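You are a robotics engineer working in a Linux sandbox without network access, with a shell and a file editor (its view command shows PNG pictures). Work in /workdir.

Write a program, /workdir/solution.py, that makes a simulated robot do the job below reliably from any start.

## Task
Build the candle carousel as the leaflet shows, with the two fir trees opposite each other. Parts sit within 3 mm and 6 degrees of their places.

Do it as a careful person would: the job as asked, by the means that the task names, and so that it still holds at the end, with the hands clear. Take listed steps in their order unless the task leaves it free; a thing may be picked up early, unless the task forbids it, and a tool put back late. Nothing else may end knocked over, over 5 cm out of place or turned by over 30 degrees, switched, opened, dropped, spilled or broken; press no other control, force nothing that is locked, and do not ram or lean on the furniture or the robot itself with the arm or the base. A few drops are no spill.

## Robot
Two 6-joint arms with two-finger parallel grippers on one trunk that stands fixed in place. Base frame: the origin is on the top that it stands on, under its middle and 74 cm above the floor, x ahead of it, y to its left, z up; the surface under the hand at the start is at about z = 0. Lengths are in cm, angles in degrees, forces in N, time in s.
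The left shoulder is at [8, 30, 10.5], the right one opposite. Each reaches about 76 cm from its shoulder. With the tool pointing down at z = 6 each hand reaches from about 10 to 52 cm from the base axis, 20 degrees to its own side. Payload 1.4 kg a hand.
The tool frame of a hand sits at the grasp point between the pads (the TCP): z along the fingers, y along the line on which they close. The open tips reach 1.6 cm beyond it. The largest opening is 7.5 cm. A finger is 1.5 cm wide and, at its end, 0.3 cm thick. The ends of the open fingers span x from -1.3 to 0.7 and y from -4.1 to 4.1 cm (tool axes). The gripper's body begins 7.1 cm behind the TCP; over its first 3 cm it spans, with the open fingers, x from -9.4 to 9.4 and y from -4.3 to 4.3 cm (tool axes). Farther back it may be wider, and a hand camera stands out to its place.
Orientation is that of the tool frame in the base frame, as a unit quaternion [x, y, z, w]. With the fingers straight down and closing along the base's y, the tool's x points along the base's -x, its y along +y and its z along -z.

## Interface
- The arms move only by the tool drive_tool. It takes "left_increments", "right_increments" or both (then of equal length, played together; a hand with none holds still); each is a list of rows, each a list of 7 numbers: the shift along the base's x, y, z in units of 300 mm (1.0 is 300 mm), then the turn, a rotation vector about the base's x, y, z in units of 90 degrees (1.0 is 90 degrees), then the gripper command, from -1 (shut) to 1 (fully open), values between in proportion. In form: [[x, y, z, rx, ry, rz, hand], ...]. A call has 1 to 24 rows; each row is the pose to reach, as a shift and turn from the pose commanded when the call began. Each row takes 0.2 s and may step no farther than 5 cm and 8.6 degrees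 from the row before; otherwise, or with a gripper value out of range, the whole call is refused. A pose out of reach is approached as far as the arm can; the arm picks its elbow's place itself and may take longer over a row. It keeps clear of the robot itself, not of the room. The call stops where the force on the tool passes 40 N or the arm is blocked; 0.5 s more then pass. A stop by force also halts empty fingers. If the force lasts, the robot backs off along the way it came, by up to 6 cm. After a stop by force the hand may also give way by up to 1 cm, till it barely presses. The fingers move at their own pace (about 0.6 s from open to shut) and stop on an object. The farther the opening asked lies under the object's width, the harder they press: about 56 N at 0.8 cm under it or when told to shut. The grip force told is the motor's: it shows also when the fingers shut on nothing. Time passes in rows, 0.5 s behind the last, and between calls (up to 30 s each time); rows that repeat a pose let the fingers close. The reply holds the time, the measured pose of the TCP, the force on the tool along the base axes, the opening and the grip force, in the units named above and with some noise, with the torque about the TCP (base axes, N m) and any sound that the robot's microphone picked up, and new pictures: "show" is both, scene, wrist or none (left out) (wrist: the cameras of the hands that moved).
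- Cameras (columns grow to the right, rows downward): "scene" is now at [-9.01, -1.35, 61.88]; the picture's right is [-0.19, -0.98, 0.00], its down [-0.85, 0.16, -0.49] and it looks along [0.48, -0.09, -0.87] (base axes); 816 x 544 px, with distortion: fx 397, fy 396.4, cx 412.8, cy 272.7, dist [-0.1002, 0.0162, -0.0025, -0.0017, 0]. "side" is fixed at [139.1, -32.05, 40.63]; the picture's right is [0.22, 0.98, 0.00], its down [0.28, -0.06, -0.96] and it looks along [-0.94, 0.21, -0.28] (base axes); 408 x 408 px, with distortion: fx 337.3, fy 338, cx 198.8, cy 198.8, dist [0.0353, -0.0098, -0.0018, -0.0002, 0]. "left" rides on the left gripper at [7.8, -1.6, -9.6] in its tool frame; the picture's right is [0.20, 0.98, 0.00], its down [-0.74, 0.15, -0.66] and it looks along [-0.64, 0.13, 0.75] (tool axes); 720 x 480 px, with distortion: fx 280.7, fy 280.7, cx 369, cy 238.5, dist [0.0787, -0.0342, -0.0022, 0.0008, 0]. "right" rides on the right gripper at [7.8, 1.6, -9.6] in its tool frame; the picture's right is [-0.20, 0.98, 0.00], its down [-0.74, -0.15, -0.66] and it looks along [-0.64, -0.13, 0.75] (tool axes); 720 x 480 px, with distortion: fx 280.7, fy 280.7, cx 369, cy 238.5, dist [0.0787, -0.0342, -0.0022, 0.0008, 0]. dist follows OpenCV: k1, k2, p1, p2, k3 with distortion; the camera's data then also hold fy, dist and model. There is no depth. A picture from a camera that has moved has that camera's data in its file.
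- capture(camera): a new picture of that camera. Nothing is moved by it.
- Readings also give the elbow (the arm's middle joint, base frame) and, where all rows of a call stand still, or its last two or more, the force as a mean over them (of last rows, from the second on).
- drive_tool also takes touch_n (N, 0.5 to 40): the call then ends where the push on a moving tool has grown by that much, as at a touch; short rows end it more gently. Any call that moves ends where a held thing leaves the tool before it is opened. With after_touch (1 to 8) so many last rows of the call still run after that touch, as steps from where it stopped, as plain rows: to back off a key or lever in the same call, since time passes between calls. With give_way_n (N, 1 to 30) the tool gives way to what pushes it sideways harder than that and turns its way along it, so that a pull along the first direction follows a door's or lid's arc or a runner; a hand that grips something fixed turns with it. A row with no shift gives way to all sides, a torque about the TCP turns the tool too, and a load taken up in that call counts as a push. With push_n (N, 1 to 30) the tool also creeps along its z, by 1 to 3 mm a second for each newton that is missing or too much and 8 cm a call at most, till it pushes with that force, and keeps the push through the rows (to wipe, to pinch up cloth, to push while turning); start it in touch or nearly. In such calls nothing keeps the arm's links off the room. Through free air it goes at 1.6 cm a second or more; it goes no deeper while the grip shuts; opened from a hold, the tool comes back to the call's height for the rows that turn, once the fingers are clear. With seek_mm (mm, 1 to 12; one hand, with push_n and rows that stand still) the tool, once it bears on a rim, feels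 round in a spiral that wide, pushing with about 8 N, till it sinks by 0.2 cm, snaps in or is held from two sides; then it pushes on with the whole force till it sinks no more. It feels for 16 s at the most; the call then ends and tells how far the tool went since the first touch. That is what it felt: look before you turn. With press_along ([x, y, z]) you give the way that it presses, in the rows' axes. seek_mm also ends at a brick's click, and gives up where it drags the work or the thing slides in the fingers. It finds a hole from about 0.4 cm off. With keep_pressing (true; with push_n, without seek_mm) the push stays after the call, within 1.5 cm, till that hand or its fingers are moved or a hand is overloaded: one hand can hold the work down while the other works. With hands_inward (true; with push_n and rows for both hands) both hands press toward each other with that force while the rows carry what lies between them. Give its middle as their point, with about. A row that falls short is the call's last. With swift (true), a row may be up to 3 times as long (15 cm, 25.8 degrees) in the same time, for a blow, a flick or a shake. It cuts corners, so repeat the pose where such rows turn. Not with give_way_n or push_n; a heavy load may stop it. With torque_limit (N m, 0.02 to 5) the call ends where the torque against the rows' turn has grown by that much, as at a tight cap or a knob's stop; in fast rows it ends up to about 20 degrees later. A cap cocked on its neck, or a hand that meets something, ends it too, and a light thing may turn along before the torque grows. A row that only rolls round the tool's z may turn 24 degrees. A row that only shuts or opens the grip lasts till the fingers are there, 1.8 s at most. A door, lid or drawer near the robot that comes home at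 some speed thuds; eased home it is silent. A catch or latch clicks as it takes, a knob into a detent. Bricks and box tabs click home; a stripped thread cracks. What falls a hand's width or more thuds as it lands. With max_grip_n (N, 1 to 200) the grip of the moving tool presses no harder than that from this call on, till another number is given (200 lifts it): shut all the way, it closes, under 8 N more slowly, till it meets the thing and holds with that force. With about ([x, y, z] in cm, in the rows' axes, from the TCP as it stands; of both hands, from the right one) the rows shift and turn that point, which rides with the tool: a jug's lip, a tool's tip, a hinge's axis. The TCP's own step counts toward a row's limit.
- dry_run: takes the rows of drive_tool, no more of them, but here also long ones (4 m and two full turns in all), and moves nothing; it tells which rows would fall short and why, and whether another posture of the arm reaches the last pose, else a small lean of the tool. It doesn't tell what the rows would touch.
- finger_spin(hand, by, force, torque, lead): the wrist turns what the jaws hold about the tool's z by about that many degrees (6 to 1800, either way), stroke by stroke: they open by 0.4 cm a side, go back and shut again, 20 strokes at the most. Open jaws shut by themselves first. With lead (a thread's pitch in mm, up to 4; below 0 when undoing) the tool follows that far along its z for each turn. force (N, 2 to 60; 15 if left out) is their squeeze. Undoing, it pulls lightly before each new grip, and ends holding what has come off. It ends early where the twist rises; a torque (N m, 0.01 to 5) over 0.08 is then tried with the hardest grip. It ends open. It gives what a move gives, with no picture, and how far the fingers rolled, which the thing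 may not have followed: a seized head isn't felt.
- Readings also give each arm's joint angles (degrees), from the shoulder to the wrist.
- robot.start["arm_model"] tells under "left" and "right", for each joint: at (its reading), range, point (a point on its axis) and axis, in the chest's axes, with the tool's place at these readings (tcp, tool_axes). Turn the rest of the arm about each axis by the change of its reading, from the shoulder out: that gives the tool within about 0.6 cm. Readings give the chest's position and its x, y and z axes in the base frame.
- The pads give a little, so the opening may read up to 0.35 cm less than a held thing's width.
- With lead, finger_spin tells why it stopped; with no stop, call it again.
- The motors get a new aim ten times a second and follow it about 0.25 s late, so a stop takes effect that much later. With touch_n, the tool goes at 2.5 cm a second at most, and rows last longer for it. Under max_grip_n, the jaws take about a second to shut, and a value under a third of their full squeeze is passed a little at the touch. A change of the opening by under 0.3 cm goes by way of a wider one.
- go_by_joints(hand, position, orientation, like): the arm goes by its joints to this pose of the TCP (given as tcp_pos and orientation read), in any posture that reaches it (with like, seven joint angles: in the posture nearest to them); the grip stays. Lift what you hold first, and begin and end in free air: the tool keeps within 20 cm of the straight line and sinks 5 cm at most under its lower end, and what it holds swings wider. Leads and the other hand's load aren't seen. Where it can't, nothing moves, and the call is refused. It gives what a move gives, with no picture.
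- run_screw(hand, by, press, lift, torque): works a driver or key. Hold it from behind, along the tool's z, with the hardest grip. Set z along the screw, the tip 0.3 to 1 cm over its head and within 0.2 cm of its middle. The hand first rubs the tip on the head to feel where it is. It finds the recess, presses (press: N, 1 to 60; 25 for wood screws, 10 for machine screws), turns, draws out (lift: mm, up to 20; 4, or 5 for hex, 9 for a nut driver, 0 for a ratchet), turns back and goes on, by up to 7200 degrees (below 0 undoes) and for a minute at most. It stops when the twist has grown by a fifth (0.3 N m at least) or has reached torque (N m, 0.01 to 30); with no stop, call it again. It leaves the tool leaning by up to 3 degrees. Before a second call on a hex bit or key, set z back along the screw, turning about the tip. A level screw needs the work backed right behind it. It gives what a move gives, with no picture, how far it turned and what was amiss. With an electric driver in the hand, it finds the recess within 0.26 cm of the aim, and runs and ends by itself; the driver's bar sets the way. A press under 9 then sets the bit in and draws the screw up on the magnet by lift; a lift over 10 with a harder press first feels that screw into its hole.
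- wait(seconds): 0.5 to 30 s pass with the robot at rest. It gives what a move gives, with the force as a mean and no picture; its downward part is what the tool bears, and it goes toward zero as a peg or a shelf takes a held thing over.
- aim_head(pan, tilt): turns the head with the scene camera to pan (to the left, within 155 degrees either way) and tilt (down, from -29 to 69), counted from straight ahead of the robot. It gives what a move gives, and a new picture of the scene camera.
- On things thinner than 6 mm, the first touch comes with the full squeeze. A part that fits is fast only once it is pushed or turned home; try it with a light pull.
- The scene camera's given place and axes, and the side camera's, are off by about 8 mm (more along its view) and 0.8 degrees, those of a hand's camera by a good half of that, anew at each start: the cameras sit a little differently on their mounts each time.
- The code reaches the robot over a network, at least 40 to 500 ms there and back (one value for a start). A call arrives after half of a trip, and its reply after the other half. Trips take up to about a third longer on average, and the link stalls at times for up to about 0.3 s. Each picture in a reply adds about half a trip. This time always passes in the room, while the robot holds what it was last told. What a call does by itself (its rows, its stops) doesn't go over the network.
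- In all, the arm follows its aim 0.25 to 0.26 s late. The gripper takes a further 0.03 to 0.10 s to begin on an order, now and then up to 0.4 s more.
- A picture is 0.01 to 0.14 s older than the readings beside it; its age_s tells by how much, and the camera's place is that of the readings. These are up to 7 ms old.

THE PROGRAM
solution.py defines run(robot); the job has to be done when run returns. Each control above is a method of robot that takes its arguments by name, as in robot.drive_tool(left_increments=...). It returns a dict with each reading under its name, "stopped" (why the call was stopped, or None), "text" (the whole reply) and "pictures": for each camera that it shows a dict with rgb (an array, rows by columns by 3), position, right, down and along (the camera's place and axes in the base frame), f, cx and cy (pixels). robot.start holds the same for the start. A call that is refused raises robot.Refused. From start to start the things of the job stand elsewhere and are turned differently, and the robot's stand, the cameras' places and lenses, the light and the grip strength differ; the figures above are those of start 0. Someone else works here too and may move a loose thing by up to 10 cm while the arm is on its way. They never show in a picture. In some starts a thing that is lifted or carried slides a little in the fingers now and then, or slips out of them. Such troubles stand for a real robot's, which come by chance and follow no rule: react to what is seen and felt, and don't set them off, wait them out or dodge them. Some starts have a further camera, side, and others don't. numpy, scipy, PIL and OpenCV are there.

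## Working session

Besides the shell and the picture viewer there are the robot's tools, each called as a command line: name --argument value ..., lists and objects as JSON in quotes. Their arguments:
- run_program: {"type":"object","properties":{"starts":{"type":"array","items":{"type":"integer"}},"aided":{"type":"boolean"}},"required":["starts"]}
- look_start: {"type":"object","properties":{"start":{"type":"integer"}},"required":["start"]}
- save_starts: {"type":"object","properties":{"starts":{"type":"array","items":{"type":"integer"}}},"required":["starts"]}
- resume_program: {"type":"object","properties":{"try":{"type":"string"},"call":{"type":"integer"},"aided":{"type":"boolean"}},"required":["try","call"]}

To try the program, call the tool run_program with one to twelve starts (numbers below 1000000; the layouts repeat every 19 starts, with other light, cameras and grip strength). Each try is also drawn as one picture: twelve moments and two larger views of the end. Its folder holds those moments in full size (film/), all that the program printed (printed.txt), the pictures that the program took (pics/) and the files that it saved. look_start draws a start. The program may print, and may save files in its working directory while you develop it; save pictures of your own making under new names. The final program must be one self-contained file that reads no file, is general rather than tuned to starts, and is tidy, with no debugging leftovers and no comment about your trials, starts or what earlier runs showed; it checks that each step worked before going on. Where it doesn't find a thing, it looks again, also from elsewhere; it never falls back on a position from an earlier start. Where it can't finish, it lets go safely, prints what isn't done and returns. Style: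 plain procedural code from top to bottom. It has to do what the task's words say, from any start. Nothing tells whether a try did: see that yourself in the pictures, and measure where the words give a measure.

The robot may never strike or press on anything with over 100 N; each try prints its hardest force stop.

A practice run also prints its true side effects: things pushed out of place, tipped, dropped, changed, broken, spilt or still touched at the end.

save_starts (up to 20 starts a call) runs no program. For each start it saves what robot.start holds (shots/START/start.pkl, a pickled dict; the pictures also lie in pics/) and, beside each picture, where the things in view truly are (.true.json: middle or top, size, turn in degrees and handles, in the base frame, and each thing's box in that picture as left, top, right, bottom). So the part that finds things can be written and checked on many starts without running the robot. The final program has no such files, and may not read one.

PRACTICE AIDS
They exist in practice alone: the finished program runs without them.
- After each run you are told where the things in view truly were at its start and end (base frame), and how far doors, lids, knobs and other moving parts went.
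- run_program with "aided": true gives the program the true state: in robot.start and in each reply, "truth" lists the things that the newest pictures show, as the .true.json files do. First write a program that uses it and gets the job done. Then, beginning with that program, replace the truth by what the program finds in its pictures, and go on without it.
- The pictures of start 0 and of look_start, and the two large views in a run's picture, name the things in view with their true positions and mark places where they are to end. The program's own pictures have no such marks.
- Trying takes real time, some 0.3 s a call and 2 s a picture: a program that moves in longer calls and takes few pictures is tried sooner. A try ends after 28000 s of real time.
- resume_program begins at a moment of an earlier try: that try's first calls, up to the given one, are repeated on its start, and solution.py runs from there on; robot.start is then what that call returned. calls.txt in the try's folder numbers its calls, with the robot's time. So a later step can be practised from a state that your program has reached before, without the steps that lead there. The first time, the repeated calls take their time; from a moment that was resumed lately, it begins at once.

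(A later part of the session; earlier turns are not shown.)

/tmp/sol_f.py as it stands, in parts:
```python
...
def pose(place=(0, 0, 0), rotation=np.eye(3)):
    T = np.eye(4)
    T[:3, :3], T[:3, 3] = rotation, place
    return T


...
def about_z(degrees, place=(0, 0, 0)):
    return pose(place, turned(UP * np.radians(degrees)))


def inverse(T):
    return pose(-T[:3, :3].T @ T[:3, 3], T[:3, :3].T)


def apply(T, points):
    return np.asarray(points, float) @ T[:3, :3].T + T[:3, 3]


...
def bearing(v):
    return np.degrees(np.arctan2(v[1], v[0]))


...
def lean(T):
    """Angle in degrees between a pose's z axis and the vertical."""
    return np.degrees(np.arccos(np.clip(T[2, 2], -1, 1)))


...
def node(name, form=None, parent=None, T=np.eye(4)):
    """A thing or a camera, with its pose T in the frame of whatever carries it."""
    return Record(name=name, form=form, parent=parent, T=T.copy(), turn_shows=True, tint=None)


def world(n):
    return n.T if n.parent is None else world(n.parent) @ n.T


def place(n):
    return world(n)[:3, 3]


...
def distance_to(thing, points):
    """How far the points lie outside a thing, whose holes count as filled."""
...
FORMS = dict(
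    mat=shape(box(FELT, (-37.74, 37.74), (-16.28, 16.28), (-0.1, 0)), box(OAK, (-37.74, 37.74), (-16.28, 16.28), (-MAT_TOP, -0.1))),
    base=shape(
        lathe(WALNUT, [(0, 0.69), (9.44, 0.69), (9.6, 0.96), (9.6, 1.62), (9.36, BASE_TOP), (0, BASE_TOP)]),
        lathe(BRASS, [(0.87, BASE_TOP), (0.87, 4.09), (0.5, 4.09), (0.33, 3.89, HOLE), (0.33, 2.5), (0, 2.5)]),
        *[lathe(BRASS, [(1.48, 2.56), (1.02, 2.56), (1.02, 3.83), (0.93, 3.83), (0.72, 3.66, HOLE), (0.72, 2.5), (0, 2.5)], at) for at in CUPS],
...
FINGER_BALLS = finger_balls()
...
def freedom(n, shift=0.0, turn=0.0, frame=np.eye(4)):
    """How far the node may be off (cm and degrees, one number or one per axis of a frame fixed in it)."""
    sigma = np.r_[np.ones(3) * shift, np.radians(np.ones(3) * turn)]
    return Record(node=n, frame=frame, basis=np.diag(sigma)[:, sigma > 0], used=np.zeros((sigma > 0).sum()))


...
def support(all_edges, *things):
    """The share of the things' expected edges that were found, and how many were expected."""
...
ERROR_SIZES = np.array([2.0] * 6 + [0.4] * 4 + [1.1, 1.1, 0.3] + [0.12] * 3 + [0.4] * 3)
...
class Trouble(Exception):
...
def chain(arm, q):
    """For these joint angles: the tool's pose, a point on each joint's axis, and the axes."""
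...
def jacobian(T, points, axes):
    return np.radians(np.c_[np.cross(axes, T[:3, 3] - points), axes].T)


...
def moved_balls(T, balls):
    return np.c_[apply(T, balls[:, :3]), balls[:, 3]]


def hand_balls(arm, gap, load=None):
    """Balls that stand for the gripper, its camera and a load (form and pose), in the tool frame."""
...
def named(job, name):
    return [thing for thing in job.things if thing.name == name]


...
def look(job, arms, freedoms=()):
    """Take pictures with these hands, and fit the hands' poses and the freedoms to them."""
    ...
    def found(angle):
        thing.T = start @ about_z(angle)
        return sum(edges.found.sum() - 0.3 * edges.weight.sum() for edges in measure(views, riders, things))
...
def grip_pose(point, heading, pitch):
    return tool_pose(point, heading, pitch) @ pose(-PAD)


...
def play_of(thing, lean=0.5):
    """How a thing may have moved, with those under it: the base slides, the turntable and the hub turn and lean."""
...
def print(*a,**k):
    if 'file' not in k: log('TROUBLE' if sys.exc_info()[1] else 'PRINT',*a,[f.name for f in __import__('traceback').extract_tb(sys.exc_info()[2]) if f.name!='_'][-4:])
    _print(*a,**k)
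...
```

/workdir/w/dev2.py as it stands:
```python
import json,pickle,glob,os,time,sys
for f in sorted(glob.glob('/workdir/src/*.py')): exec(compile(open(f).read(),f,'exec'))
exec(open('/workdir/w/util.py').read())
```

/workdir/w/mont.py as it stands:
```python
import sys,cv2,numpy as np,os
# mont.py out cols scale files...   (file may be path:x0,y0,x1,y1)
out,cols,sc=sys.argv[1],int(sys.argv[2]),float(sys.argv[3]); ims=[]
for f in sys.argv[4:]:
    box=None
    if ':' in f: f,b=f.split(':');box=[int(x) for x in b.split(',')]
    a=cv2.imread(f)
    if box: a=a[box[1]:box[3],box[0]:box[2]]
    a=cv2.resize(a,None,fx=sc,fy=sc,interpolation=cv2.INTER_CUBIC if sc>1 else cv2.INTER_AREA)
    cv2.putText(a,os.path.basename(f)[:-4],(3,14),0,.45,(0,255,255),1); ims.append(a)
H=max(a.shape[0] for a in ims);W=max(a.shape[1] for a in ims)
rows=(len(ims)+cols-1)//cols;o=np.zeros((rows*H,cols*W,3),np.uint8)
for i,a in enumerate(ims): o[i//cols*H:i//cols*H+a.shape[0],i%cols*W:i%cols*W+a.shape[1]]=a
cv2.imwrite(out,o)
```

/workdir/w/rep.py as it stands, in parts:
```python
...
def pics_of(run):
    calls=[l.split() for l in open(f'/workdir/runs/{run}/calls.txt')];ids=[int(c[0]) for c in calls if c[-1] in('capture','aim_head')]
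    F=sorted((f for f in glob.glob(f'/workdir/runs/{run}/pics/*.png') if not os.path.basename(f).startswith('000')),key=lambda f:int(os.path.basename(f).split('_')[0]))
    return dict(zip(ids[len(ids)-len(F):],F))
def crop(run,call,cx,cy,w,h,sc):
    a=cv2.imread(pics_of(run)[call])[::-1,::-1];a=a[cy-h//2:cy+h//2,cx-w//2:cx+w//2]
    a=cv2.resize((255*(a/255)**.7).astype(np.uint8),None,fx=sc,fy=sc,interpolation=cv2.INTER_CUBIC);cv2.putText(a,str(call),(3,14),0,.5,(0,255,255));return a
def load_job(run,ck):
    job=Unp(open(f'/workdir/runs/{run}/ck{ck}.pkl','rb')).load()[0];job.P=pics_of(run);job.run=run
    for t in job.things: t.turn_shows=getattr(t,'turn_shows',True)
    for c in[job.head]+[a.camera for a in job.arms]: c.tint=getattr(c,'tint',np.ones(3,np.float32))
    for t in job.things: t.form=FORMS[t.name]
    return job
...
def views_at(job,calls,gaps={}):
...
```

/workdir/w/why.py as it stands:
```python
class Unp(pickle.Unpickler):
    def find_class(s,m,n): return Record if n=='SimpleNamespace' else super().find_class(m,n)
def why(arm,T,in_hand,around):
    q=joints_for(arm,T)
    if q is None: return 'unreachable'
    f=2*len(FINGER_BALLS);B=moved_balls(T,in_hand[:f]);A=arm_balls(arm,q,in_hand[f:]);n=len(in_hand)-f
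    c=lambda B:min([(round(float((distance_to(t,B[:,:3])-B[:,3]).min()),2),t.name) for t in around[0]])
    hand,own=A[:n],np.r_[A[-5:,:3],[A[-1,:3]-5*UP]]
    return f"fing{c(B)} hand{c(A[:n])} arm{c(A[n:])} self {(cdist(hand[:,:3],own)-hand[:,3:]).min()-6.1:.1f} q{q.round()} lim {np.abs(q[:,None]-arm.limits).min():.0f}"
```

View /workdir/w/a.png

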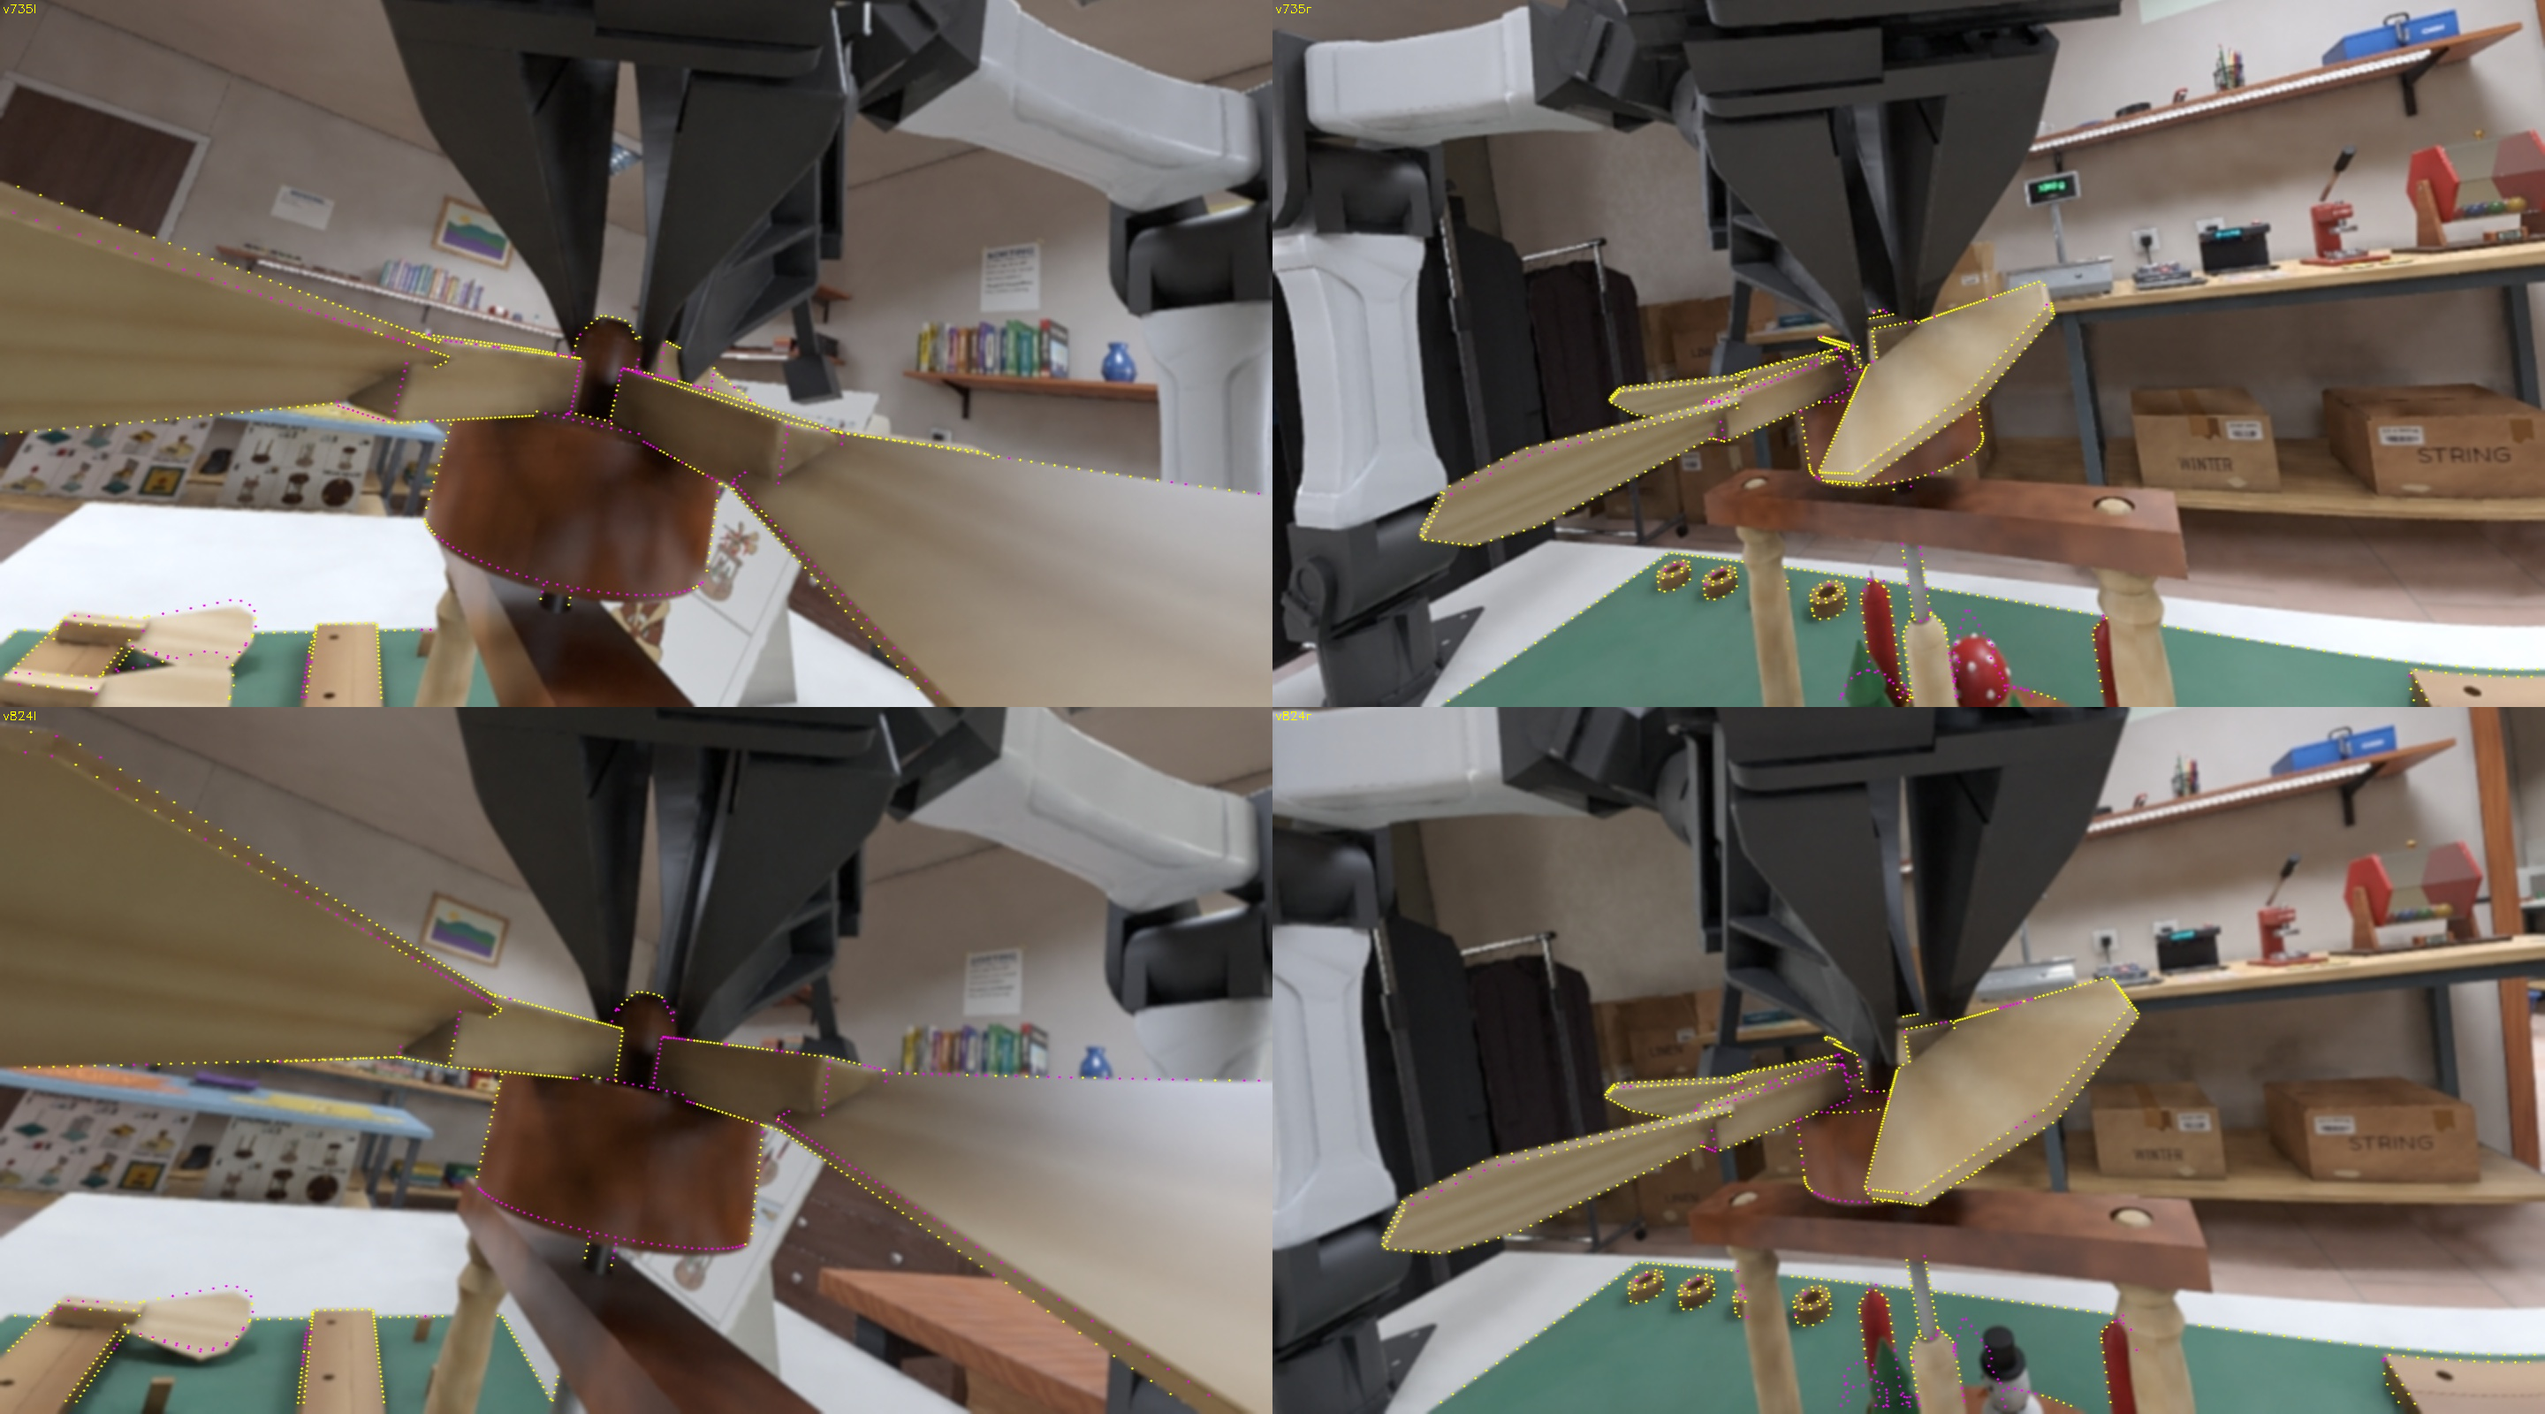

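```bash
cd /workdir; export OMP_NUM_THREADS=1; cat > /tmp/q2.py <<'E'
exec(open('/workdir/w/rep.py').read())
np.set_printoptions(precision=2,suppress=True)
def readgap(job):
    B=[]
    for a in job.arms:
        B.append(moved_balls(chain(a,a.q)[0],hand_balls(a,a.gap)))
    D=cdist(B[0][:,:3],B[1][:,:3])-B[0][:,3:]-B[1][:,3];i,j=np.unravel_index(D.argmin(),D.shape);return round(D.min(),2),i,j,B[1][j,:3]-B[0][i,:3]
for run,ck,c,tw in (('027_start308',691,735,[.51,.27,.28,.69,-1.47,.21]),('027_start308',691,768,[.32,.16,.32,.66,-1.27,.07]),('027_start308',691,801,[-.6,.19,.27,.55,.83,.52]),('027_start308',836,919,[-0.19,-0.11,0.13,-0.25,-0.08,0.05]),('027_start203',775,824,[.59,.16,.27,.08,-1.63,-.6]),('027_start203',775,890,[.44,-.14,.34,0,-1.28,-.89]),('027_start203',728,761,[.03,.05,.02,-.09,-.63,-.12]),('027_start315',776,803,[0,.1,.05,0,0,0]),('027_start315',690,744,[-.09,-.03,.18,-.25,-.56,.05]),('027_start315',817,848,[0]*6),('027_start308',571,598,[0]*6),('027_start203',596,627,[0]*6)):
    job=load_job(run,ck)
    c=[k for k in range(c-3,c+1) if k in job.P][-2:]
    V,A=views_at(job,c,dict(left=1.44,right=1.09));L,R=job.arms
    J=jacobian(*chain(R,R.q));t=np.r_[tw[:3],np.radians(tw[3:])]
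    print(run,c,'dq',np.linalg.solve(J,t),'readgap',*readgap(job))
print(FINGER_BALLS[:3],R.errors*ERROR_SIZES)
E
python3 /tmp/q2.py; ls runs/027_start308 | grep -v 'jpg\|pkl'
```

```text
027_start308 [734, 735] dq [-0.    0.08 -0.01 -1.58 -0.11 -0.22] readgap 0.68 70 2 [-0.69 -0.66 -0.26]
027_start308 [767, 768] dq [-0.03 -0.25  0.16 -1.31 -0.07 -0.08] readgap 0.23 70 2 [-0.38 -0.38 -0.06]
027_start308 [800, 801] dq [ 0.33 -0.36 -0.24  0.84 -0.79  0.48] readgap 0.78 70 72 [ 0.36 -0.98 -0.28]
027_start308 [918, 919] dq [ 0.1  -0.28 -0.11  0.49  0.25 -0.1 ] readgap 0.37 123 53 [ 0.48 -2.71 -0.28]
027_start203 [823, 824] dq [ 0.23 -0.02 -0.11 -1.57  0.99  0.35] readgap 0.81 70 1 [-0.84 -0.65 -0.26]
027_start203 [889, 890] dq [-0.17 -0.32 -0.15 -0.9   0.85  0.32] readgap 0.69 70 1 [-0.79 -0.53 -0.18]
027_start203 [760, 761] dq [ 0.25 -0.39  0.45 -0.7   0.48  0.15] readgap 1.12 70 1 [-0.96 -1.01 -0.16]
027_start315 [802, 803] dq [ 0.17  0.09 -0.19 -0.01  0.09  0.19] readgap 1.5 70 0 [-0.53 -1.65 -0.2 ]
027_start315 [743, 744] dq [ 0.23 -0.35 -0.06  0.11  0.49 -0.15] readgap 0.03 70 1 [-0.22 -0.17 -0.12]
027_start315 [847, 848] dq [ 0. -0. -0.  0. -0. -0.] readgap 2.74 70 0 [-0.89 -2.81 -0.48]
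027_start308 [597, 598] dq [ 0. -0. -0.  0. -0. -0.] readgap 0.82 70 2 [-0.81 -0.75 -0.21]
027_start203 [626, 627] dq [ 0. -0. -0.  0. -0. -0.] readgap 1.23 70 72 [ 0.03 -1.46 -0.48]
[[-0.51  0.12  1.48  0.12]
 [-0.71  0.15  1.14  0.15]
 [-0.92  0.18  0.8   0.18]] [ 0.89 -0.58  0.52 -0.32  1.96 -3.27  0.06 -0.04  0.67  1.7  -0.61  0.22  0.16  0.16  0.11 -0.09  0.15 -0.73 -0.23]
calls.txt
film
film.png
log.txt
pics
printed.txt
solution.py
```

```bash
cd /workdir; grep -n 'HOLE_RING\|vane\|hub\|rack\|RACK' src/b_parts.py | cut -c1-220; grep -n 'def finger_form' -A14 src/b_parts.py | cut -c1-200; grep -n 'FINGER_BALLS\|PALM_BALLS' -A2 src/b_parts.py | cut -c1-220; grep -n 'def \|^class' src/a_geom.py src/c_vision.py src/e_look.py | cut -c1-130
```

```text
20:HOLE_RING = 2.24
22:RACK_WIDTH = 4.09
54:    hub=shape(lathe(WALNUT, [(0, 0), (3.1, 0), (3.1, HUB_TOP), (0.79, HUB_TOP), (0.79, 4.33), (0.37, 4.9), (0, 4.9)]),
56:    vane=shape(box(PINE, (-0.49, 3.72), (-0.57, 0.57), (0.93, 2.05)), box(PINE, (-VANE_PEG, VANE_PEG), (-VANE_PEG, VANE_PEG), (0, 0.93)),
62:    rack=shape(box(OAK, (-1.12, 2.97), (-9.02, 9.02), (0, 1.38))),
83:       (group(("rack", 0), *[("vane", (0, y, 0.42)) for y in (-7, 0, 7)]), 2), (ALONE["crossbar"], 1), (ALONE["hub"], 1),
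87:PERIODS = dict(mat=180, base=180, turntable=90, crossbar=180, hub=60, vane=360, rack=360)
96:def finger_form(side):
97-    """A finger whose pad lies in the plane y = 0. Only the edges near its tip are there to be matched."""
98-    sections = [np.array([(far, 0, z), (near, 0, z), (near, side * thick, z), (far, side * thick, z)]) for z, far, near, thick in FINGER]
99-    form = shape(*[block(BLACK, np.r_[a, b]) for a, b in zip(sections, sections[1:])])
100-    outward = unit(np.array([(-1.0, -side, 0), (1, -side, 0), (1, side, 0), (-1, side, 0)]))
101-    tip = sections[0]
102-    form.lines = np.array([np.r_[sections[i][k], sections[i + 1][k], outward[k]] for i in (0, 1) for k in range(4) if i == 0 or k == 2]
103-                          + [np.r_[tip[k - 1], tip[k], UP] for k in range(4)])
104-    return form
105-
106-
107-PALM = shape(box(BLACK, (-9.4, 0.6), (-4.6, 4.6), (-8.6, -5.4)), lathe(BLACK, [(0, -28), (3.2, -28), (3.2, -8.6), (0, -8.6)], (-4.5, 0)))
108-
109-
110-def row_of_balls(a, b, radius):
125:FINGER_BALLS = finger_balls()
126:PALM_BALLS = np.vstack([row_of_balls((x, -3.4, -7.5), (x, 3.4, -7.5), 1.3) for x in (-8.3, -5.8, -3.2, -0.7)]
127-                       + [row_of_balls((-4.5, 0, -10), (-4.5, 0, -18), 3.1)])
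src/a_geom.py:12:class Record(SimpleNamespace):
src/a_geom.py:19:def pose(place=(0, 0, 0), rotation=np.eye(3)):
src/a_geom.py:25:def turned(vector):
src/a_geom.py:30:def turn_of(rotation):
src/a_geom.py:34:def about_z(degrees, place=(0, 0, 0)):
src/a_geom.py:38:def inverse(T):
src/a_geom.py:42:def apply(T, points):
src/a_geom.py:46:def length(v):
src/a_geom.py:50:def unit(v):
src/a_geom.py:54:def bearing(v):
src/a_geom.py:58:def wrap(degrees, period=360):
src/a_geom.py:62:def lean(T):
src/a_geom.py:72:def lathe(stuff, profile, at=(0, 0)):
src/a_geom.py:87:def block(stuff, corners):
src/a_geom.py:102:def box(stuff, xs, ys, zs, T=np.eye(4)):
src/a_geom.py:106:def shape(*pieces):
src/a_geom.py:117:def node(name, form=None, parent=None, T=np.eye(4)):
src/a_geom.py:122:def world(n):
src/a_geom.py:126:def place(n):
src/a_geom.py:130:def rides_on(n, carrier):
src/a_geom.py:134:def middle(n):
src/a_geom.py:138:def attach(n, parent, T=None):
src/a_geom.py:144:def hit_bands(bands, eye, rays):
src/a_geom.py:161:def cast(things, eye, rays):
src/a_geom.py:192:def spread(counts):
src/a_geom.py:198:def outline(form, eye, step):
src/a_geom.py:219:def distance_to(thing, points):
src/c_vision.py:24:def colour_table():
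src/c_vision.py:40:def colour_code(rgb):
src/c_vision.py:45:def camera_pose(picture):
src/c_vision.py:50:def tint_of(rgb):
src/c_vision.py:66:def view_of(picture, camera):
src/c_vision.py:77:def project(view, points):
src/c_vision.py:89:def rays_of(view, pixels):
src/c_vision.py:95:def behind_balls(balls, eye, rays, far):
src/c_vision.py:102:def in_picture(view, pixels, border=3):
src/c_vision.py:106:def colours_at(view, pixels):
src/c_vision.py:112:def expected_edges(view, targets, things, spacing=4.0):
src/c_vision.py:144:def score_edges(edges, reach):
src/c_vision.py:166:def edge_points(edges):
src/c_vision.py:171:def freedom(n, shift=0.0, turn=0.0, frame=np.eye(4)):
src/c_vision.py:177:def edge_motion(edges, freedoms):
src/c_vision.py:191:def shift_nodes(freedoms, change):
src/c_vision.py:200:def edge_peaks(edges):
src/c_vision.py:208:def match_edges(edges, now, width):
src/c_vision.py:219:def search(all_edges, free, reach, tries=1000):
src/c_vision.py:243:def search_widely(views, targets, things, free):
src/c_vision.py:257:def fit(views, targets, things, freedoms):
src/c_vision.py:282:def measure(views, targets, things):
src/c_vision.py:291:def support(all_edges, *things):
src/c_vision.py:302:def weigh_colours(view, known):
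src/c_vision.py:314:def weigh_print(view, known):
src/c_vision.py:323:def blank_out(view, things, balls=np.zeros((0, 4))):
src/c_vision.py:330:def template(sought, direction):
src/c_vision.py:346:def likeness(views, sought, poses, count=160):
src/c_vision.py:364:def likely_poses(views, sought, places, turns, count, stance=np.eye(4)):
src/e_look.py:5:def named(job, name):
src/e_look.py:9:def capture(job, camera, reply=None):
src/e_look.py:18:def find_camera(job, arm, reply=None):
src/e_look.py:24:def look(job, arms, freedoms=()):
src/e_look.py:41:def on_the_mat(thing, shift=0.2, turn=3):
src/e_look.py:45:def find_turn(views, thing, things):
src/e_look.py:50:    def found(angle):
src/e_look.py:58:def grid_round(T, half_length, half_width, step):
src/e_look.py:63:def candidates(views, sought, places, known, count):
src/e_look.py:78:def best_candidate(views, sought, found):
src/e_look.py:88:def felt_seen(view):
src/e_look.py:99:def aim_head(job, pan, tilt):
src/e_look.py:105:def find_mat(job):
src/e_look.py:123:def find_kit(job, views):
src/e_look.py:143:def find_leaflet(job, views):
src/e_look.py:159:def snapshot(job, arm, T, earlier):
src/e_look.py:173:def draw_map(job, scene, shots):
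src/e_look.py:188:def view_pose(arm, spot, turn, distance, height):
src/e_look.py:195:def note_homes(job):
src/e_look.py:201:def survey(job):
src/e_look.py:235:def find_again(job, thing, views, reach):
src/e_look.py:251:def is_missing(all_edges, thing, least=0.25):
src/e_look.py:256:def go_to_rest(job):
src/e_look.py:262:def seek(job, thing, views):
src/e_look.py:271:def check_places(job):
```

```bash
cd /workdir; export OMP_NUM_THREADS=1; cat > /tmp/q3.py <<'E'
exec(open('/workdir/w/rep.py').read())
np.set_printoptions(precision=2,suppress=True)
for run,ck,c,at,pt,tag in (('027_start308',691,735,1.6,49.6,'bad'),('027_start308',691,768,1.6,49.6,'bad'),('027_start308',691,818,1.6,49.6,'ok'),('027_start308',836,919,1.6,46.6,'meh'),('027_start203',775,824,1.6,49.1,'bad'),('027_start203',775,890,1.6,49.1,'bad'),('027_start203',728,761,1.6,48.2,'ok'),('027_start315',776,803,1.6,49,'ok'),('027_start315',690,744,1.6,47.2,'meh'),('027_start315',817,848,2.4,46.2,'ok'),('027_start308',571,598,1.6,47,'ok'),('027_start203',596,627,1.6,47.1,'ok')):
    job=load_job(run,ck)
    c=[k for k in range(c-3,c+1) if k in job.P][-2:]
    V,A=views_at(job,c,dict(left=1.44,right=1.09));L,R=job.arms
    vane=node('vane',FORMS['vane'],None,R.hand.T@inverse(grip_pose(np.array([at,0,1.95]),180,pt)))
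    P=apply(vane.T,np.array([(x,y,z) for x in(-.49,0,.5,1) for y in np.linspace(-.57,.57,7) for z in np.linspace(.93,2.05,7)]))
    hub=named(job,'hub')[0];base=named(job,'base')[0]
    print(run,c[1],tag,'vane-leftfingers',[round(distance_to(f,P).min(),2) for f in L.fingers],'peg in left tool',apply(inverse(L.hand.T),place(vane)),'vane axes',(inverse(about_z(72.8))@vane.T)[:3,2]*57.3,round(bearing(vane.T[:,0])))
E
python3 /tmp/q3.py
```

```text
027_start308 735 bad vane-leftfingers [np.float64(1.02), np.float64(0.41)] peg in left tool [ 0.98 -1.    3.48] vane axes [ 0.51  0.66 57.29] -105
027_start308 768 bad vane-leftfingers [np.float64(0.64), np.float64(0.08)] peg in left tool [ 0.94 -0.56  3.21] vane axes [-0.01  1.19 57.29] -105
027_start308 818 ok vane-leftfingers [np.float64(0.8), np.float64(0.42)] peg in left tool [ 1.   -0.72  3.51] vane axes [-0.88  1.08 57.28] -100
027_start308 919 meh vane-leftfingers [np.float64(1.29), np.float64(0.48)] peg in left tool [ 0.64 -1.33  3.58] vane axes [ 3.57  0.15 57.19] -101
027_start203 824 bad vane-leftfingers [np.float64(0.9), np.float64(0.29)] peg in left tool [ 0.59 -0.89  3.38] vane axes [ 1.48  0.48 57.28] -108
027_start203 890 bad vane-leftfingers [np.float64(0.82), np.float64(0.2)] peg in left tool [ 0.63 -0.8   3.16] vane axes [-0.32 -0.12 57.3 ] -107
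027_start203 761 ok vane-leftfingers [np.float64(1.06), np.float64(0.38)] peg in left tool [ 0.53 -1.04  3.3 ] vane axes [-0.43  0.28 57.3 ] -103
027_start315 803 ok vane-leftfingers [np.float64(1.21), np.float64(0.76)] peg in left tool [ 0.09 -1.25  3.66] vane axes [ 0.81 -1.75 57.27] -103
027_start315 744 meh vane-leftfingers [np.float64(0.54), np.float64(-0.18)] peg in left tool [ 1.09 -0.48  2.22] vane axes [-1.99  2.55 57.21] -101
027_start315 848 ok vane-leftfingers [np.float64(1.5), np.float64(1.03)] peg in left tool [ 0.17 -1.63  4.1 ] vane axes [ 2.54 -1.88 57.21] -103
027_start308 598 ok vane-leftfingers [np.float64(0.95), np.float64(0.44)] peg in left tool [ 0.63 -0.94  3.56] vane axes [-0.02  0.2  57.3 ] -112
027_start203 627 ok vane-leftfingers [np.float64(1.17), np.float64(0.45)] peg in left tool [ 1.09 -1.15  3.52] vane axes [-0.4   1.24 57.29] -112
```

```bash
cd /workdir; export OMP_NUM_THREADS=1; cat > /tmp/q4.py <<'E'
exec(open('/workdir/w/rep.py').read())
rows=[]
for run,cs in (('027_start308',(734,767,817,597)),('027_start203',(823,889,760,626))):
    P=pics_of(run);row=[]
    for c in cs:
        c=[k for k in range(c-2,c+2) if k in P and P[k].endswith('left.png')][-1]
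        row.append(crop(run,c,365,185,100,80,3))
    rows.append(np.hstack(row))
cv2.imwrite('/workdir/w/a.png',np.vstack(rows))
E
python3 /tmp/q4.py
```

```text
(no output)
```

View /workdir/w/a.png

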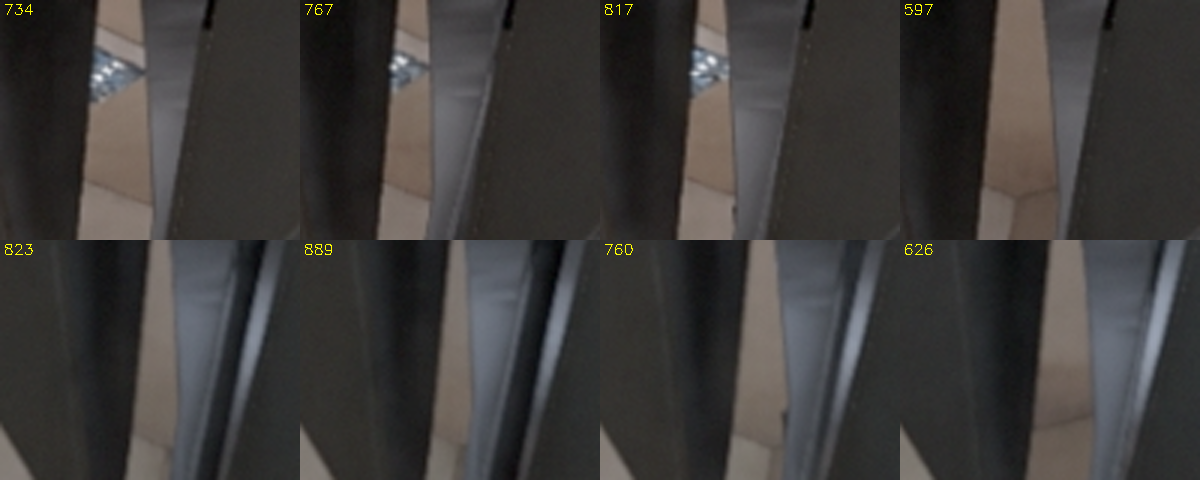

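```bash
cd /workdir; export OMP_NUM_THREADS=1; sed -i 's/365,185,100,80,3/362,272,100,76,3/' /tmp/q4.py; python3 /tmp/q4.py
```

```text
(no output)
```

View /workdir/w/a.png

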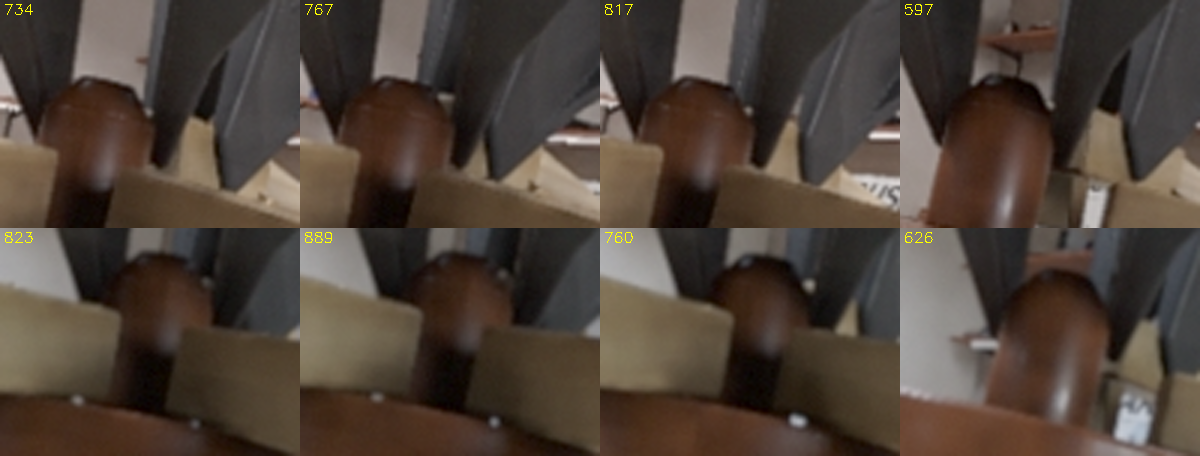

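```bash
cd /workdir; sed -n 1,57p src/e_look.py; sed -n 171,300p src/c_vision.py; sed -n 235,282p src/e_look.py
```

```text
# ---------------------------------------------------------------- looking

def named(job, name):
    return [thing for thing in job.things if thing.name == name]


def capture(job, camera, reply=None):
    """A view through a camera, which knows what the robot itself hides in it."""
    view = view_of((reply or job.robot.capture(camera=camera.name))["pictures"][camera.name], camera)
    view.hiders = [part for arm in job.arms for part in [arm.hand] + arm.fingers]
    balls = np.vstack([balls_now(arm) for arm in job.arms if arm.camera is not camera])
    view.balls = balls[balls[:, 3] > 0.75] + [0, 0, 0, 0.5 * (camera is job.head)]
    return view


def find_camera(job, arm, reply=None):
    """Find where the hand's camera sits, from the fingers in its picture."""
    edges = fit([capture(job, arm.camera, reply)], arm.fingers, [], [freedom(arm.camera, 0.45, 0.35)])
    return min(support(edges, finger)[0] for finger in arm.fingers) > 0.5


def look(job, arms, freedoms=()):
    """Take pictures with these hands, and fit the hands' poses and the freedoms to them."""
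    views, hands = [capture(job, arm.camera) for arm in arms], [hand_freedom(arm) for arm in arms]
    targets = [t for t in job.things if t.name == "mat" or min(length(place(t) - place(v.camera)) for v in views) < 55]
    if any(hub.parent and hub.parent.name == "turntable" for hub in named(job, "hub")):
        # Pillars and crossbar sway with the hub, and the vanes rock in their holes.
        targets = [t for t in targets if t.name not in ("pillar", "crossbar")]
        seated = [t for t in named(job, "vane") if any(t.parent is free.node for free in freedoms)]
        freedoms = list(freedoms) + [freedom(vane, 0, 1.2, pose((0, 0, 0.5))) for vane in seated]
    all_edges = fit(views, targets, job.things, hands + list(freedoms))
    for arm, free, edges in zip(arms, hands, all_edges):
        if edges.found.sum() > max(60, 0.3 * edges.weight.sum()):
            learn_errors(arm, arm.q, arm.hand.T, free)
        arm.hand.T = true_pose(arm, arm.q)
    return all_edges


def on_the_mat(thing, shift=0.2, turn=3):
    return freedom(thing, (shift, shift, 0), (0, 0, turn * (thing.name in PERIODS)))


def find_turn(views, thing, things):
    """Turn a thing about its axis, with all that it carries, to where the views show most of its edges."""
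    start, riders = thing.T, [t for t in things if rides_on(t, thing)]
    steps = (90 if len(riders) > 1 else PERIODS[thing.name]) // 6

    def found(angle):
        thing.T = start @ about_z(angle)
        return sum(edges.found.sum() - 0.3 * edges.weight.sum() for edges in measure(views, riders, things))
    angle = max(3 * np.arange(-steps, steps + 1), key=lambda angle: found(angle) - 0.02 * abs(angle))
    thing.T = start @ about_z(angle)
    return angle


def freedom(n, shift=0.0, turn=0.0, frame=np.eye(4)):
    """How far the node may be off (cm and degrees, one number or one per axis of a frame fixed in it)."""
    sigma = np.r_[np.ones(3) * shift, np.radians(np.ones(3) * turn)]
    return Record(node=n, frame=frame, basis=np.diag(sigma)[:, sigma > 0], used=np.zeros((sigma > 0).sum()))


def edge_motion(edges, freedoms):
    """Each edge's present offset along its normal, and how the freedoms change it."""
    points = edge_points(edges)
    pixels = project(edges.view, points)
    slope = np.stack([((project(edges.view, points + d) - pixels) * edges.normal).sum(1) for d in np.eye(3) * 1e-3], 1) / 1e-3
    columns = []
    for free in freedoms:
        T = world(free.node) @ free.frame
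        sign = np.array([rides_on(t, free.node) for t in edges.targets])[edges.owner] * 1.0
        sign -= rides_on(edges.view.camera, free.node)
        columns.append(sign[:, None] * np.c_[slope @ T[:3, :3], np.cross(points - T[:3, 3], slope) @ T[:3, :3]] @ free.basis)
    return ((pixels - edges.pixels) * edges.normal).sum(1), np.hstack(columns)


def shift_nodes(freedoms, change):
    for free in freedoms:
        part, change = change[:len(free.used)], change[len(free.used):]
        twist = free.basis @ part
        T = free.node.T @ free.frame @ pose(twist[:3], turned(twist[3:])) @ inverse(free.frame)
        free.node.T = pose(T[:3, 3], turned(turn_of(T)))
        free.used = free.used + part


def edge_peaks(edges):
    """Offsets and scores of the local maxima of contrast along each normal."""
    left, middle, right = edges.slope[:, :-2], edges.slope[:, 1:-1], edges.slope[:, 2:]
    peak = (middle >= left) & (middle > right)
    fraction = np.where(peak, 0.5 * (right - left) / np.maximum(2 * middle - left - right, 1e-6), 0)
    return edges.offsets[1:-1] + fraction * (edges.offsets[1] - edges.offsets[0]), peak * edges.score[:, 1:-1]


def match_edges(edges, now, width):
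    """Softly pair every expected edge with the picture's edges: its miss and the weight of that."""
    if not len(now):
        return now, now
    offset, score = edge_peaks(edges)
    miss = offset - now[:, None]
    chance = score * np.exp(-0.5 * (miss / width) ** 2)
    total = chance.sum(1)
    return (chance * miss).sum(1) / (total + 1e-9), edges.weight * total / (total + 0.25)


def search(all_edges, free, reach, tries=1000):
    """Try many poses within the freedom, ever closer round the best, and go to the best."""
    for edges in all_edges:
        score_edges(edges, reach)
    now, motion = (np.concatenate(part) for part in zip(*(edge_motion(e, [free]) for e in all_edges)))
    score = np.vstack([e.score * e.weight[:, None] for e in all_edges]).astype(np.float32)
    stride = 1 + len(now) // 400
    score, now, motion = score[::stride], now[::stride], motion[::stride]
    offsets, rng = all_edges[0].offsets, np.random.default_rng(0)
    step = offsets[1] - offsets[0]
    gains, axes = np.linalg.eigh(motion.T @ motion / len(now))
    gains = np.sqrt(np.maximum(gains, 1e-9))
    best, radius = np.zeros((1, len(free.used))), reach / 2
    while radius > 0.6:
        jitter = rng.normal(size=(tries, len(free.used))) * np.minimum(1.2, radius / gains) @ axes.T
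        trials = np.r_[best, best[np.arange(tries) % len(best)] + jitter]
        soft = cv2.GaussianBlur(score, (0, 1), max(0.7, radius / 5) / step)
        soft = np.pad(soft - soft.mean(1, keepdims=True), ((0, 0), (1, 1)))
        index = np.clip(np.rint((now + trials @ motion.T - offsets[0]) / step) + 1, 0, len(offsets) + 1).astype(int)
        merit = soft[np.arange(len(now)), index].sum(1) - 0.25 * ((trials + free.used) ** 2).sum(1)
        best, radius = trials[np.argsort(-merit)[:12]], radius * 0.55
    shift_nodes([free], best[0])


def search_widely(views, targets, things, free):
    """Search as far as a freedom reaches: a camera's by all that it sees, a thing's by its own edges."""
    riders = [t for t in targets if rides_on(t, free.node)]
    own = [view for view in views if rides_on(view.camera, free.node)]
    views, targets = (own, [t for t in targets if t not in riders]) if own else (views, riders)
    reach = 180
    while targets and reach >= 12:
        all_edges = [expected_edges(view, targets, things) for view in views]
        motion = np.concatenate([length(edge_motion(edges, [free])[1]) for edges in all_edges])
        reach = min(reach // 3, int(3 * np.percentile(motion, 95))) if len(motion) > 5 else 0
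        if reach >= 4:
            search(all_edges, free, reach)


def fit(views, targets, things, freedoms):
    """Move the free nodes till the targets' edges lie on the pictures' edges: first each in turn, then all
    together. Returns the edges, each with how well it was found."""
    for free in freedoms:
        search_widely(views, targets, things, free)
    for widths in ((2.5, 2.0, 1.5, 1.2), (1.2, 1.0, 0.8, 0.8, 0.8)):
        all_edges = [expected_edges(view, targets, things) for view in views]
        for edges in all_edges:
            score_edges(edges, 6 if widths[0] > 2 else 4)
        for width in widths:
            used = np.concatenate([free.used for free in freedoms])
            H, g = np.eye(len(used)), -used
            for edges in all_edges:
                now, motion = edge_motion(edges, freedoms)
                edges.miss, edges.found = match_edges(edges, now, width)
                H, g = H + motion.T * edges.found @ motion, g + motion.T @ (edges.found * edges.miss)
            shift_nodes(freedoms, np.linalg.solve(H, g))
    # Neighbouring edge points share their errors, so together they tell less than their number suggests.
    doubt = np.linalg.inv(np.eye(len(H)) + (H - np.eye(len(H))) / 4)
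    for free in freedoms:
        count = len(free.used)
        free.doubt, doubt = doubt[:count, :count], doubt[count:, count:]
    return all_edges


def measure(views, targets, things):
    """The targets' edges, each with how well it is found where it is expected."""
    all_edges = [expected_edges(view, targets, things) for view in views]
    for edges in all_edges:
        score_edges(edges, 4)
        edges.found = match_edges(edges, np.zeros(len(edges.pixels)), 1.3)[1]
    return all_edges


def support(all_edges, *things):
    """The share of the things' expected edges that were found, and how many were expected."""
    found = expected = 0.0
    for edges in all_edges:
        mine = np.array([target in things for target in edges.targets])[edges.owner]
        found, expected = found + edges.found[mine].sum(), expected + edges.weight[mine].sum()
    return found / max(expected, 1e-9), expected


# ---------------------------------------------------------------- finding shapes by their colours
def find_again(job, thing, views, reach):
    """Seek a thing within reach of where it was. Tells whether it was found."""
    known, sought = [t for t in job.things if not rides_on(t, thing)], ALONE[thing.name]
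    for view in views:
        weigh_colours(view, known[1:])
    places = grid_round(pose((*place(thing)[:2], MAT_TOP)), reach, reach, 0.6)
    found = best_candidate(views, sought, candidates(views, sought, places[distance_to(known[0], places) < 3], known, 6))
    if found:
        was, turn = world(thing), 0
        if thing.name in ("base", "crossbar", "vane"):
            turn = wrap(bearing(found[0].T[:, 0]) - bearing(was[:, 0]), PERIODS[thing.name])
        if length(place(found[0]) - was[:3, 3]) > 0.9 or abs(turn) > 8:
            attach(thing, None, about_z(bearing(was[:, 0]) + turn, place(found[0])))
    return bool(found)


def is_missing(all_edges, thing, least=0.25):
    share, expected = support(all_edges, thing)
    return expected > 17 and share < min(least, 0.45 - 3 / expected)


def go_to_rest(job):
    for arm in job.arms:
        if length(place(arm.hand) - arm.rest[:3, 3]) > 2:
            travel(job, arm, arm.rest)


def seek(job, thing, views):
    """Find a thing that is not where it was; if these views don't show it, look again with the arms out of the way."""
    if find_again(job, thing, views, 12):
        return
    go_to_rest(job)
    if not find_again(job, thing, [capture(job, job.head)], 25):
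        raise Trouble(f"the {thing.name} is not to be seen")


def check_places(job):
    """See with the head whether all that stands loose is still where it was. Returns what has moved.
    A small part that the arms hide just now is sought when its turn comes."""
    loose = [t for t in job.things if t.parent is None and (t.name in GRIPS or t.name == "base")]
    view, before = capture(job, job.head), [thing.T for thing in loose]
    edges = measure([view], loose, job.things)
    for thing in loose:
        if thing.name == "base" and is_missing(edges, thing):
            seek(job, thing, [view])
        elif is_missing(edges, thing, 0.45):
            find_again(job, thing, [view], 12)
    return [thing for thing, T in zip(loose, before) if thing.T is not T]
```

```bash
cd /workdir; export OMP_NUM_THREADS=1; cat w/dev2.py | head -20; cat > /tmp/q5.py <<'E'
exec(open('/workdir/w/rep.py').read())
np.set_printoptions(precision=2,suppress=True)
import sys,copy
CASES=(('027_start308',691,713,(-.8,-.5)),('027_start203',728,748,(-.8,-.4)),('027_start203',775,796,(-.6,-.1)),('027_start308',836,858,(-.5,0)),('027_start315',690,716,(-1,-.4)),('027_start315',776,796,(-.4,.4)),('027_start308',1099,1121,(-.1,.6)),('027_start315',817,841,(-.2,1)),('027_start203',596,615,(-.3,-.6)),('027_start308',571,590,(.1,-.2)))
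_cap=capture
def look_with(job,call,fr):
    V,A=views_at(job,[call],dict(left=2.9))
    globals()['capture']=lambda *a:V[0]
    try: return look(job,A,fr)
    finally: globals()['capture']=_cap
def frees(hub,a,b,rock):
    tt=hub.parent
    return play_of(tt.parent)+[freedom(tt,0.02,(a,a,3),pose((0,0,1))),freedom(hub,0.02,(b,b,3),pose((0,0,1.5)))]
for run,ck,c,tr in CASES[int(sys.argv[1])::2]:
    out=[]
    for a,b,n in ((1,1.5,1),(2.5,3,1),(2.5,3,2)):
        job=load_job(run,ck);hub=named(job,'hub')[0];base=named(job,'base')[0]
        cs=[k for k in range(c-10,c) if k in job.P and job.P[k].endswith('left.png')][-2:]
        r=[]
        for k in cs:
            for _ in range(n): E=look_with(job,k,frees(hub,a,b,0))
            r+=[(apply(world(hub),(0,0,2.45))-place(base))[:2]-tr]
        out.append(f"{r[0]}{r[1]} t{lean(world(hub)):.1f} s{support(E,hub)[0]:.2f} f{E[0].found.sum():.0f}")
    print(run[-3:],cs,' | '.join(out),flush=True)
E
(python3 /tmp/q5.py 0 > /tmp/o0 2>&1 &  python3 /tmp/q5.py 1 > /tmp/o1 2>&1; wait); cat /tmp/o0 /tmp/o1
```

```text
import json,pickle,glob,os,time,sys
for f in sorted(glob.glob('/workdir/src/*.py')): exec(compile(open(f).read(),f,'exec'))
exec(open('/workdir/w/util.py').read())
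308 [707, 709] [0.44 0.31][0.55 0.4 ] t3.4 s0.36 f314 | [0.42 0.34][0.57 0.47] t3.6 s0.36 f312 | [0.46 0.33][0.6 0.5] t3.4 s0.35 f301
203 [791, 793] [0.48 0.37][0.39 0.39] t1.6 s0.31 f329 | [0.5  0.36][0.28 0.4 ] t0.7 s0.39 f313 | [0.53 0.35][0.17 0.5 ] t0.2 s0.42 f343
315 [708, 711] [0.66 0.2 ][0.41 0.14] t3.3 s0.39 f332 | [0.65 0.13][0.33 0.09] t3.3 s0.39 f330 | [0.66 0.13][0.29 0.13] t3.3 s0.39 f331
308 [1114, 1117] [0.44 0.42][0.5 0.5] t2.9 s0.33 f396 | [0.41 0.54][0.49 0.63] t2.8 s0.34 f397 | [0.46 0.53][0.1  0.57] t3.7 s0.54 f360
203 [608, 611] [0.15 0.18][0.09 0.12] t2.9 s0.59 f216 | [0.08 0.16][0.01 0.05] t2.9 s0.59 f215 | [0.07 0.16][-0.02 -0.02] t2.8 s0.59 f216
203 [742, 745] [0.52 0.13][0.61 0.08] t3.5 s0.24 f310 | [0.51 0.07][0.4  0.16] t2.7 s0.35 f308 | [0.52 0.08][0.64 0.08] t3.4 s0.25 f310
308 [851, 854] [0.48 0.58][0.49 0.69] t2.2 s0.33 f356 | [0.47 0.55][0.58 0.66] t2.7 s0.33 f358 | [0.51 0.54][0.58 0.66] t2.4 s0.35 f342
315 [791, 793] [0.42 0.33][0.45 0.41] t3.1 s0.29 f371 | [0.41 0.29][0.2  0.48] t4.0 s0.50 f357 | [0.46 0.28][0.22 0.54] t4.0 s0.52 f343
315 [833, 836] [ 0.38 -0.13][ 0.32 -0.06] t4.4 s0.46 f347 | [0.45 0.12][0.06 0.29] t4.4 s0.53 f401 | [0.46 0.12][0.03 0.38] t4.5 s0.52 f402
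308 [583, 585] [-0.    0.18][0.08 0.19] t1.3 s0.62 f236 | [-0.06  0.31][0.07 0.24] t1.3 s0.62 f237 | [-0.06  0.3 ][-0.01  0.1 ] t1.1 s0.62 f239
```

```bash
cd /workdir; python3 w/mont.py w/a.png 2 0.55 runs/027_start308/v707l.jpg runs/027_start308/v709l.jpg runs/027_start308/v851l.jpg runs/027_start203/v745l.jpg
```

```text
(no output)
```

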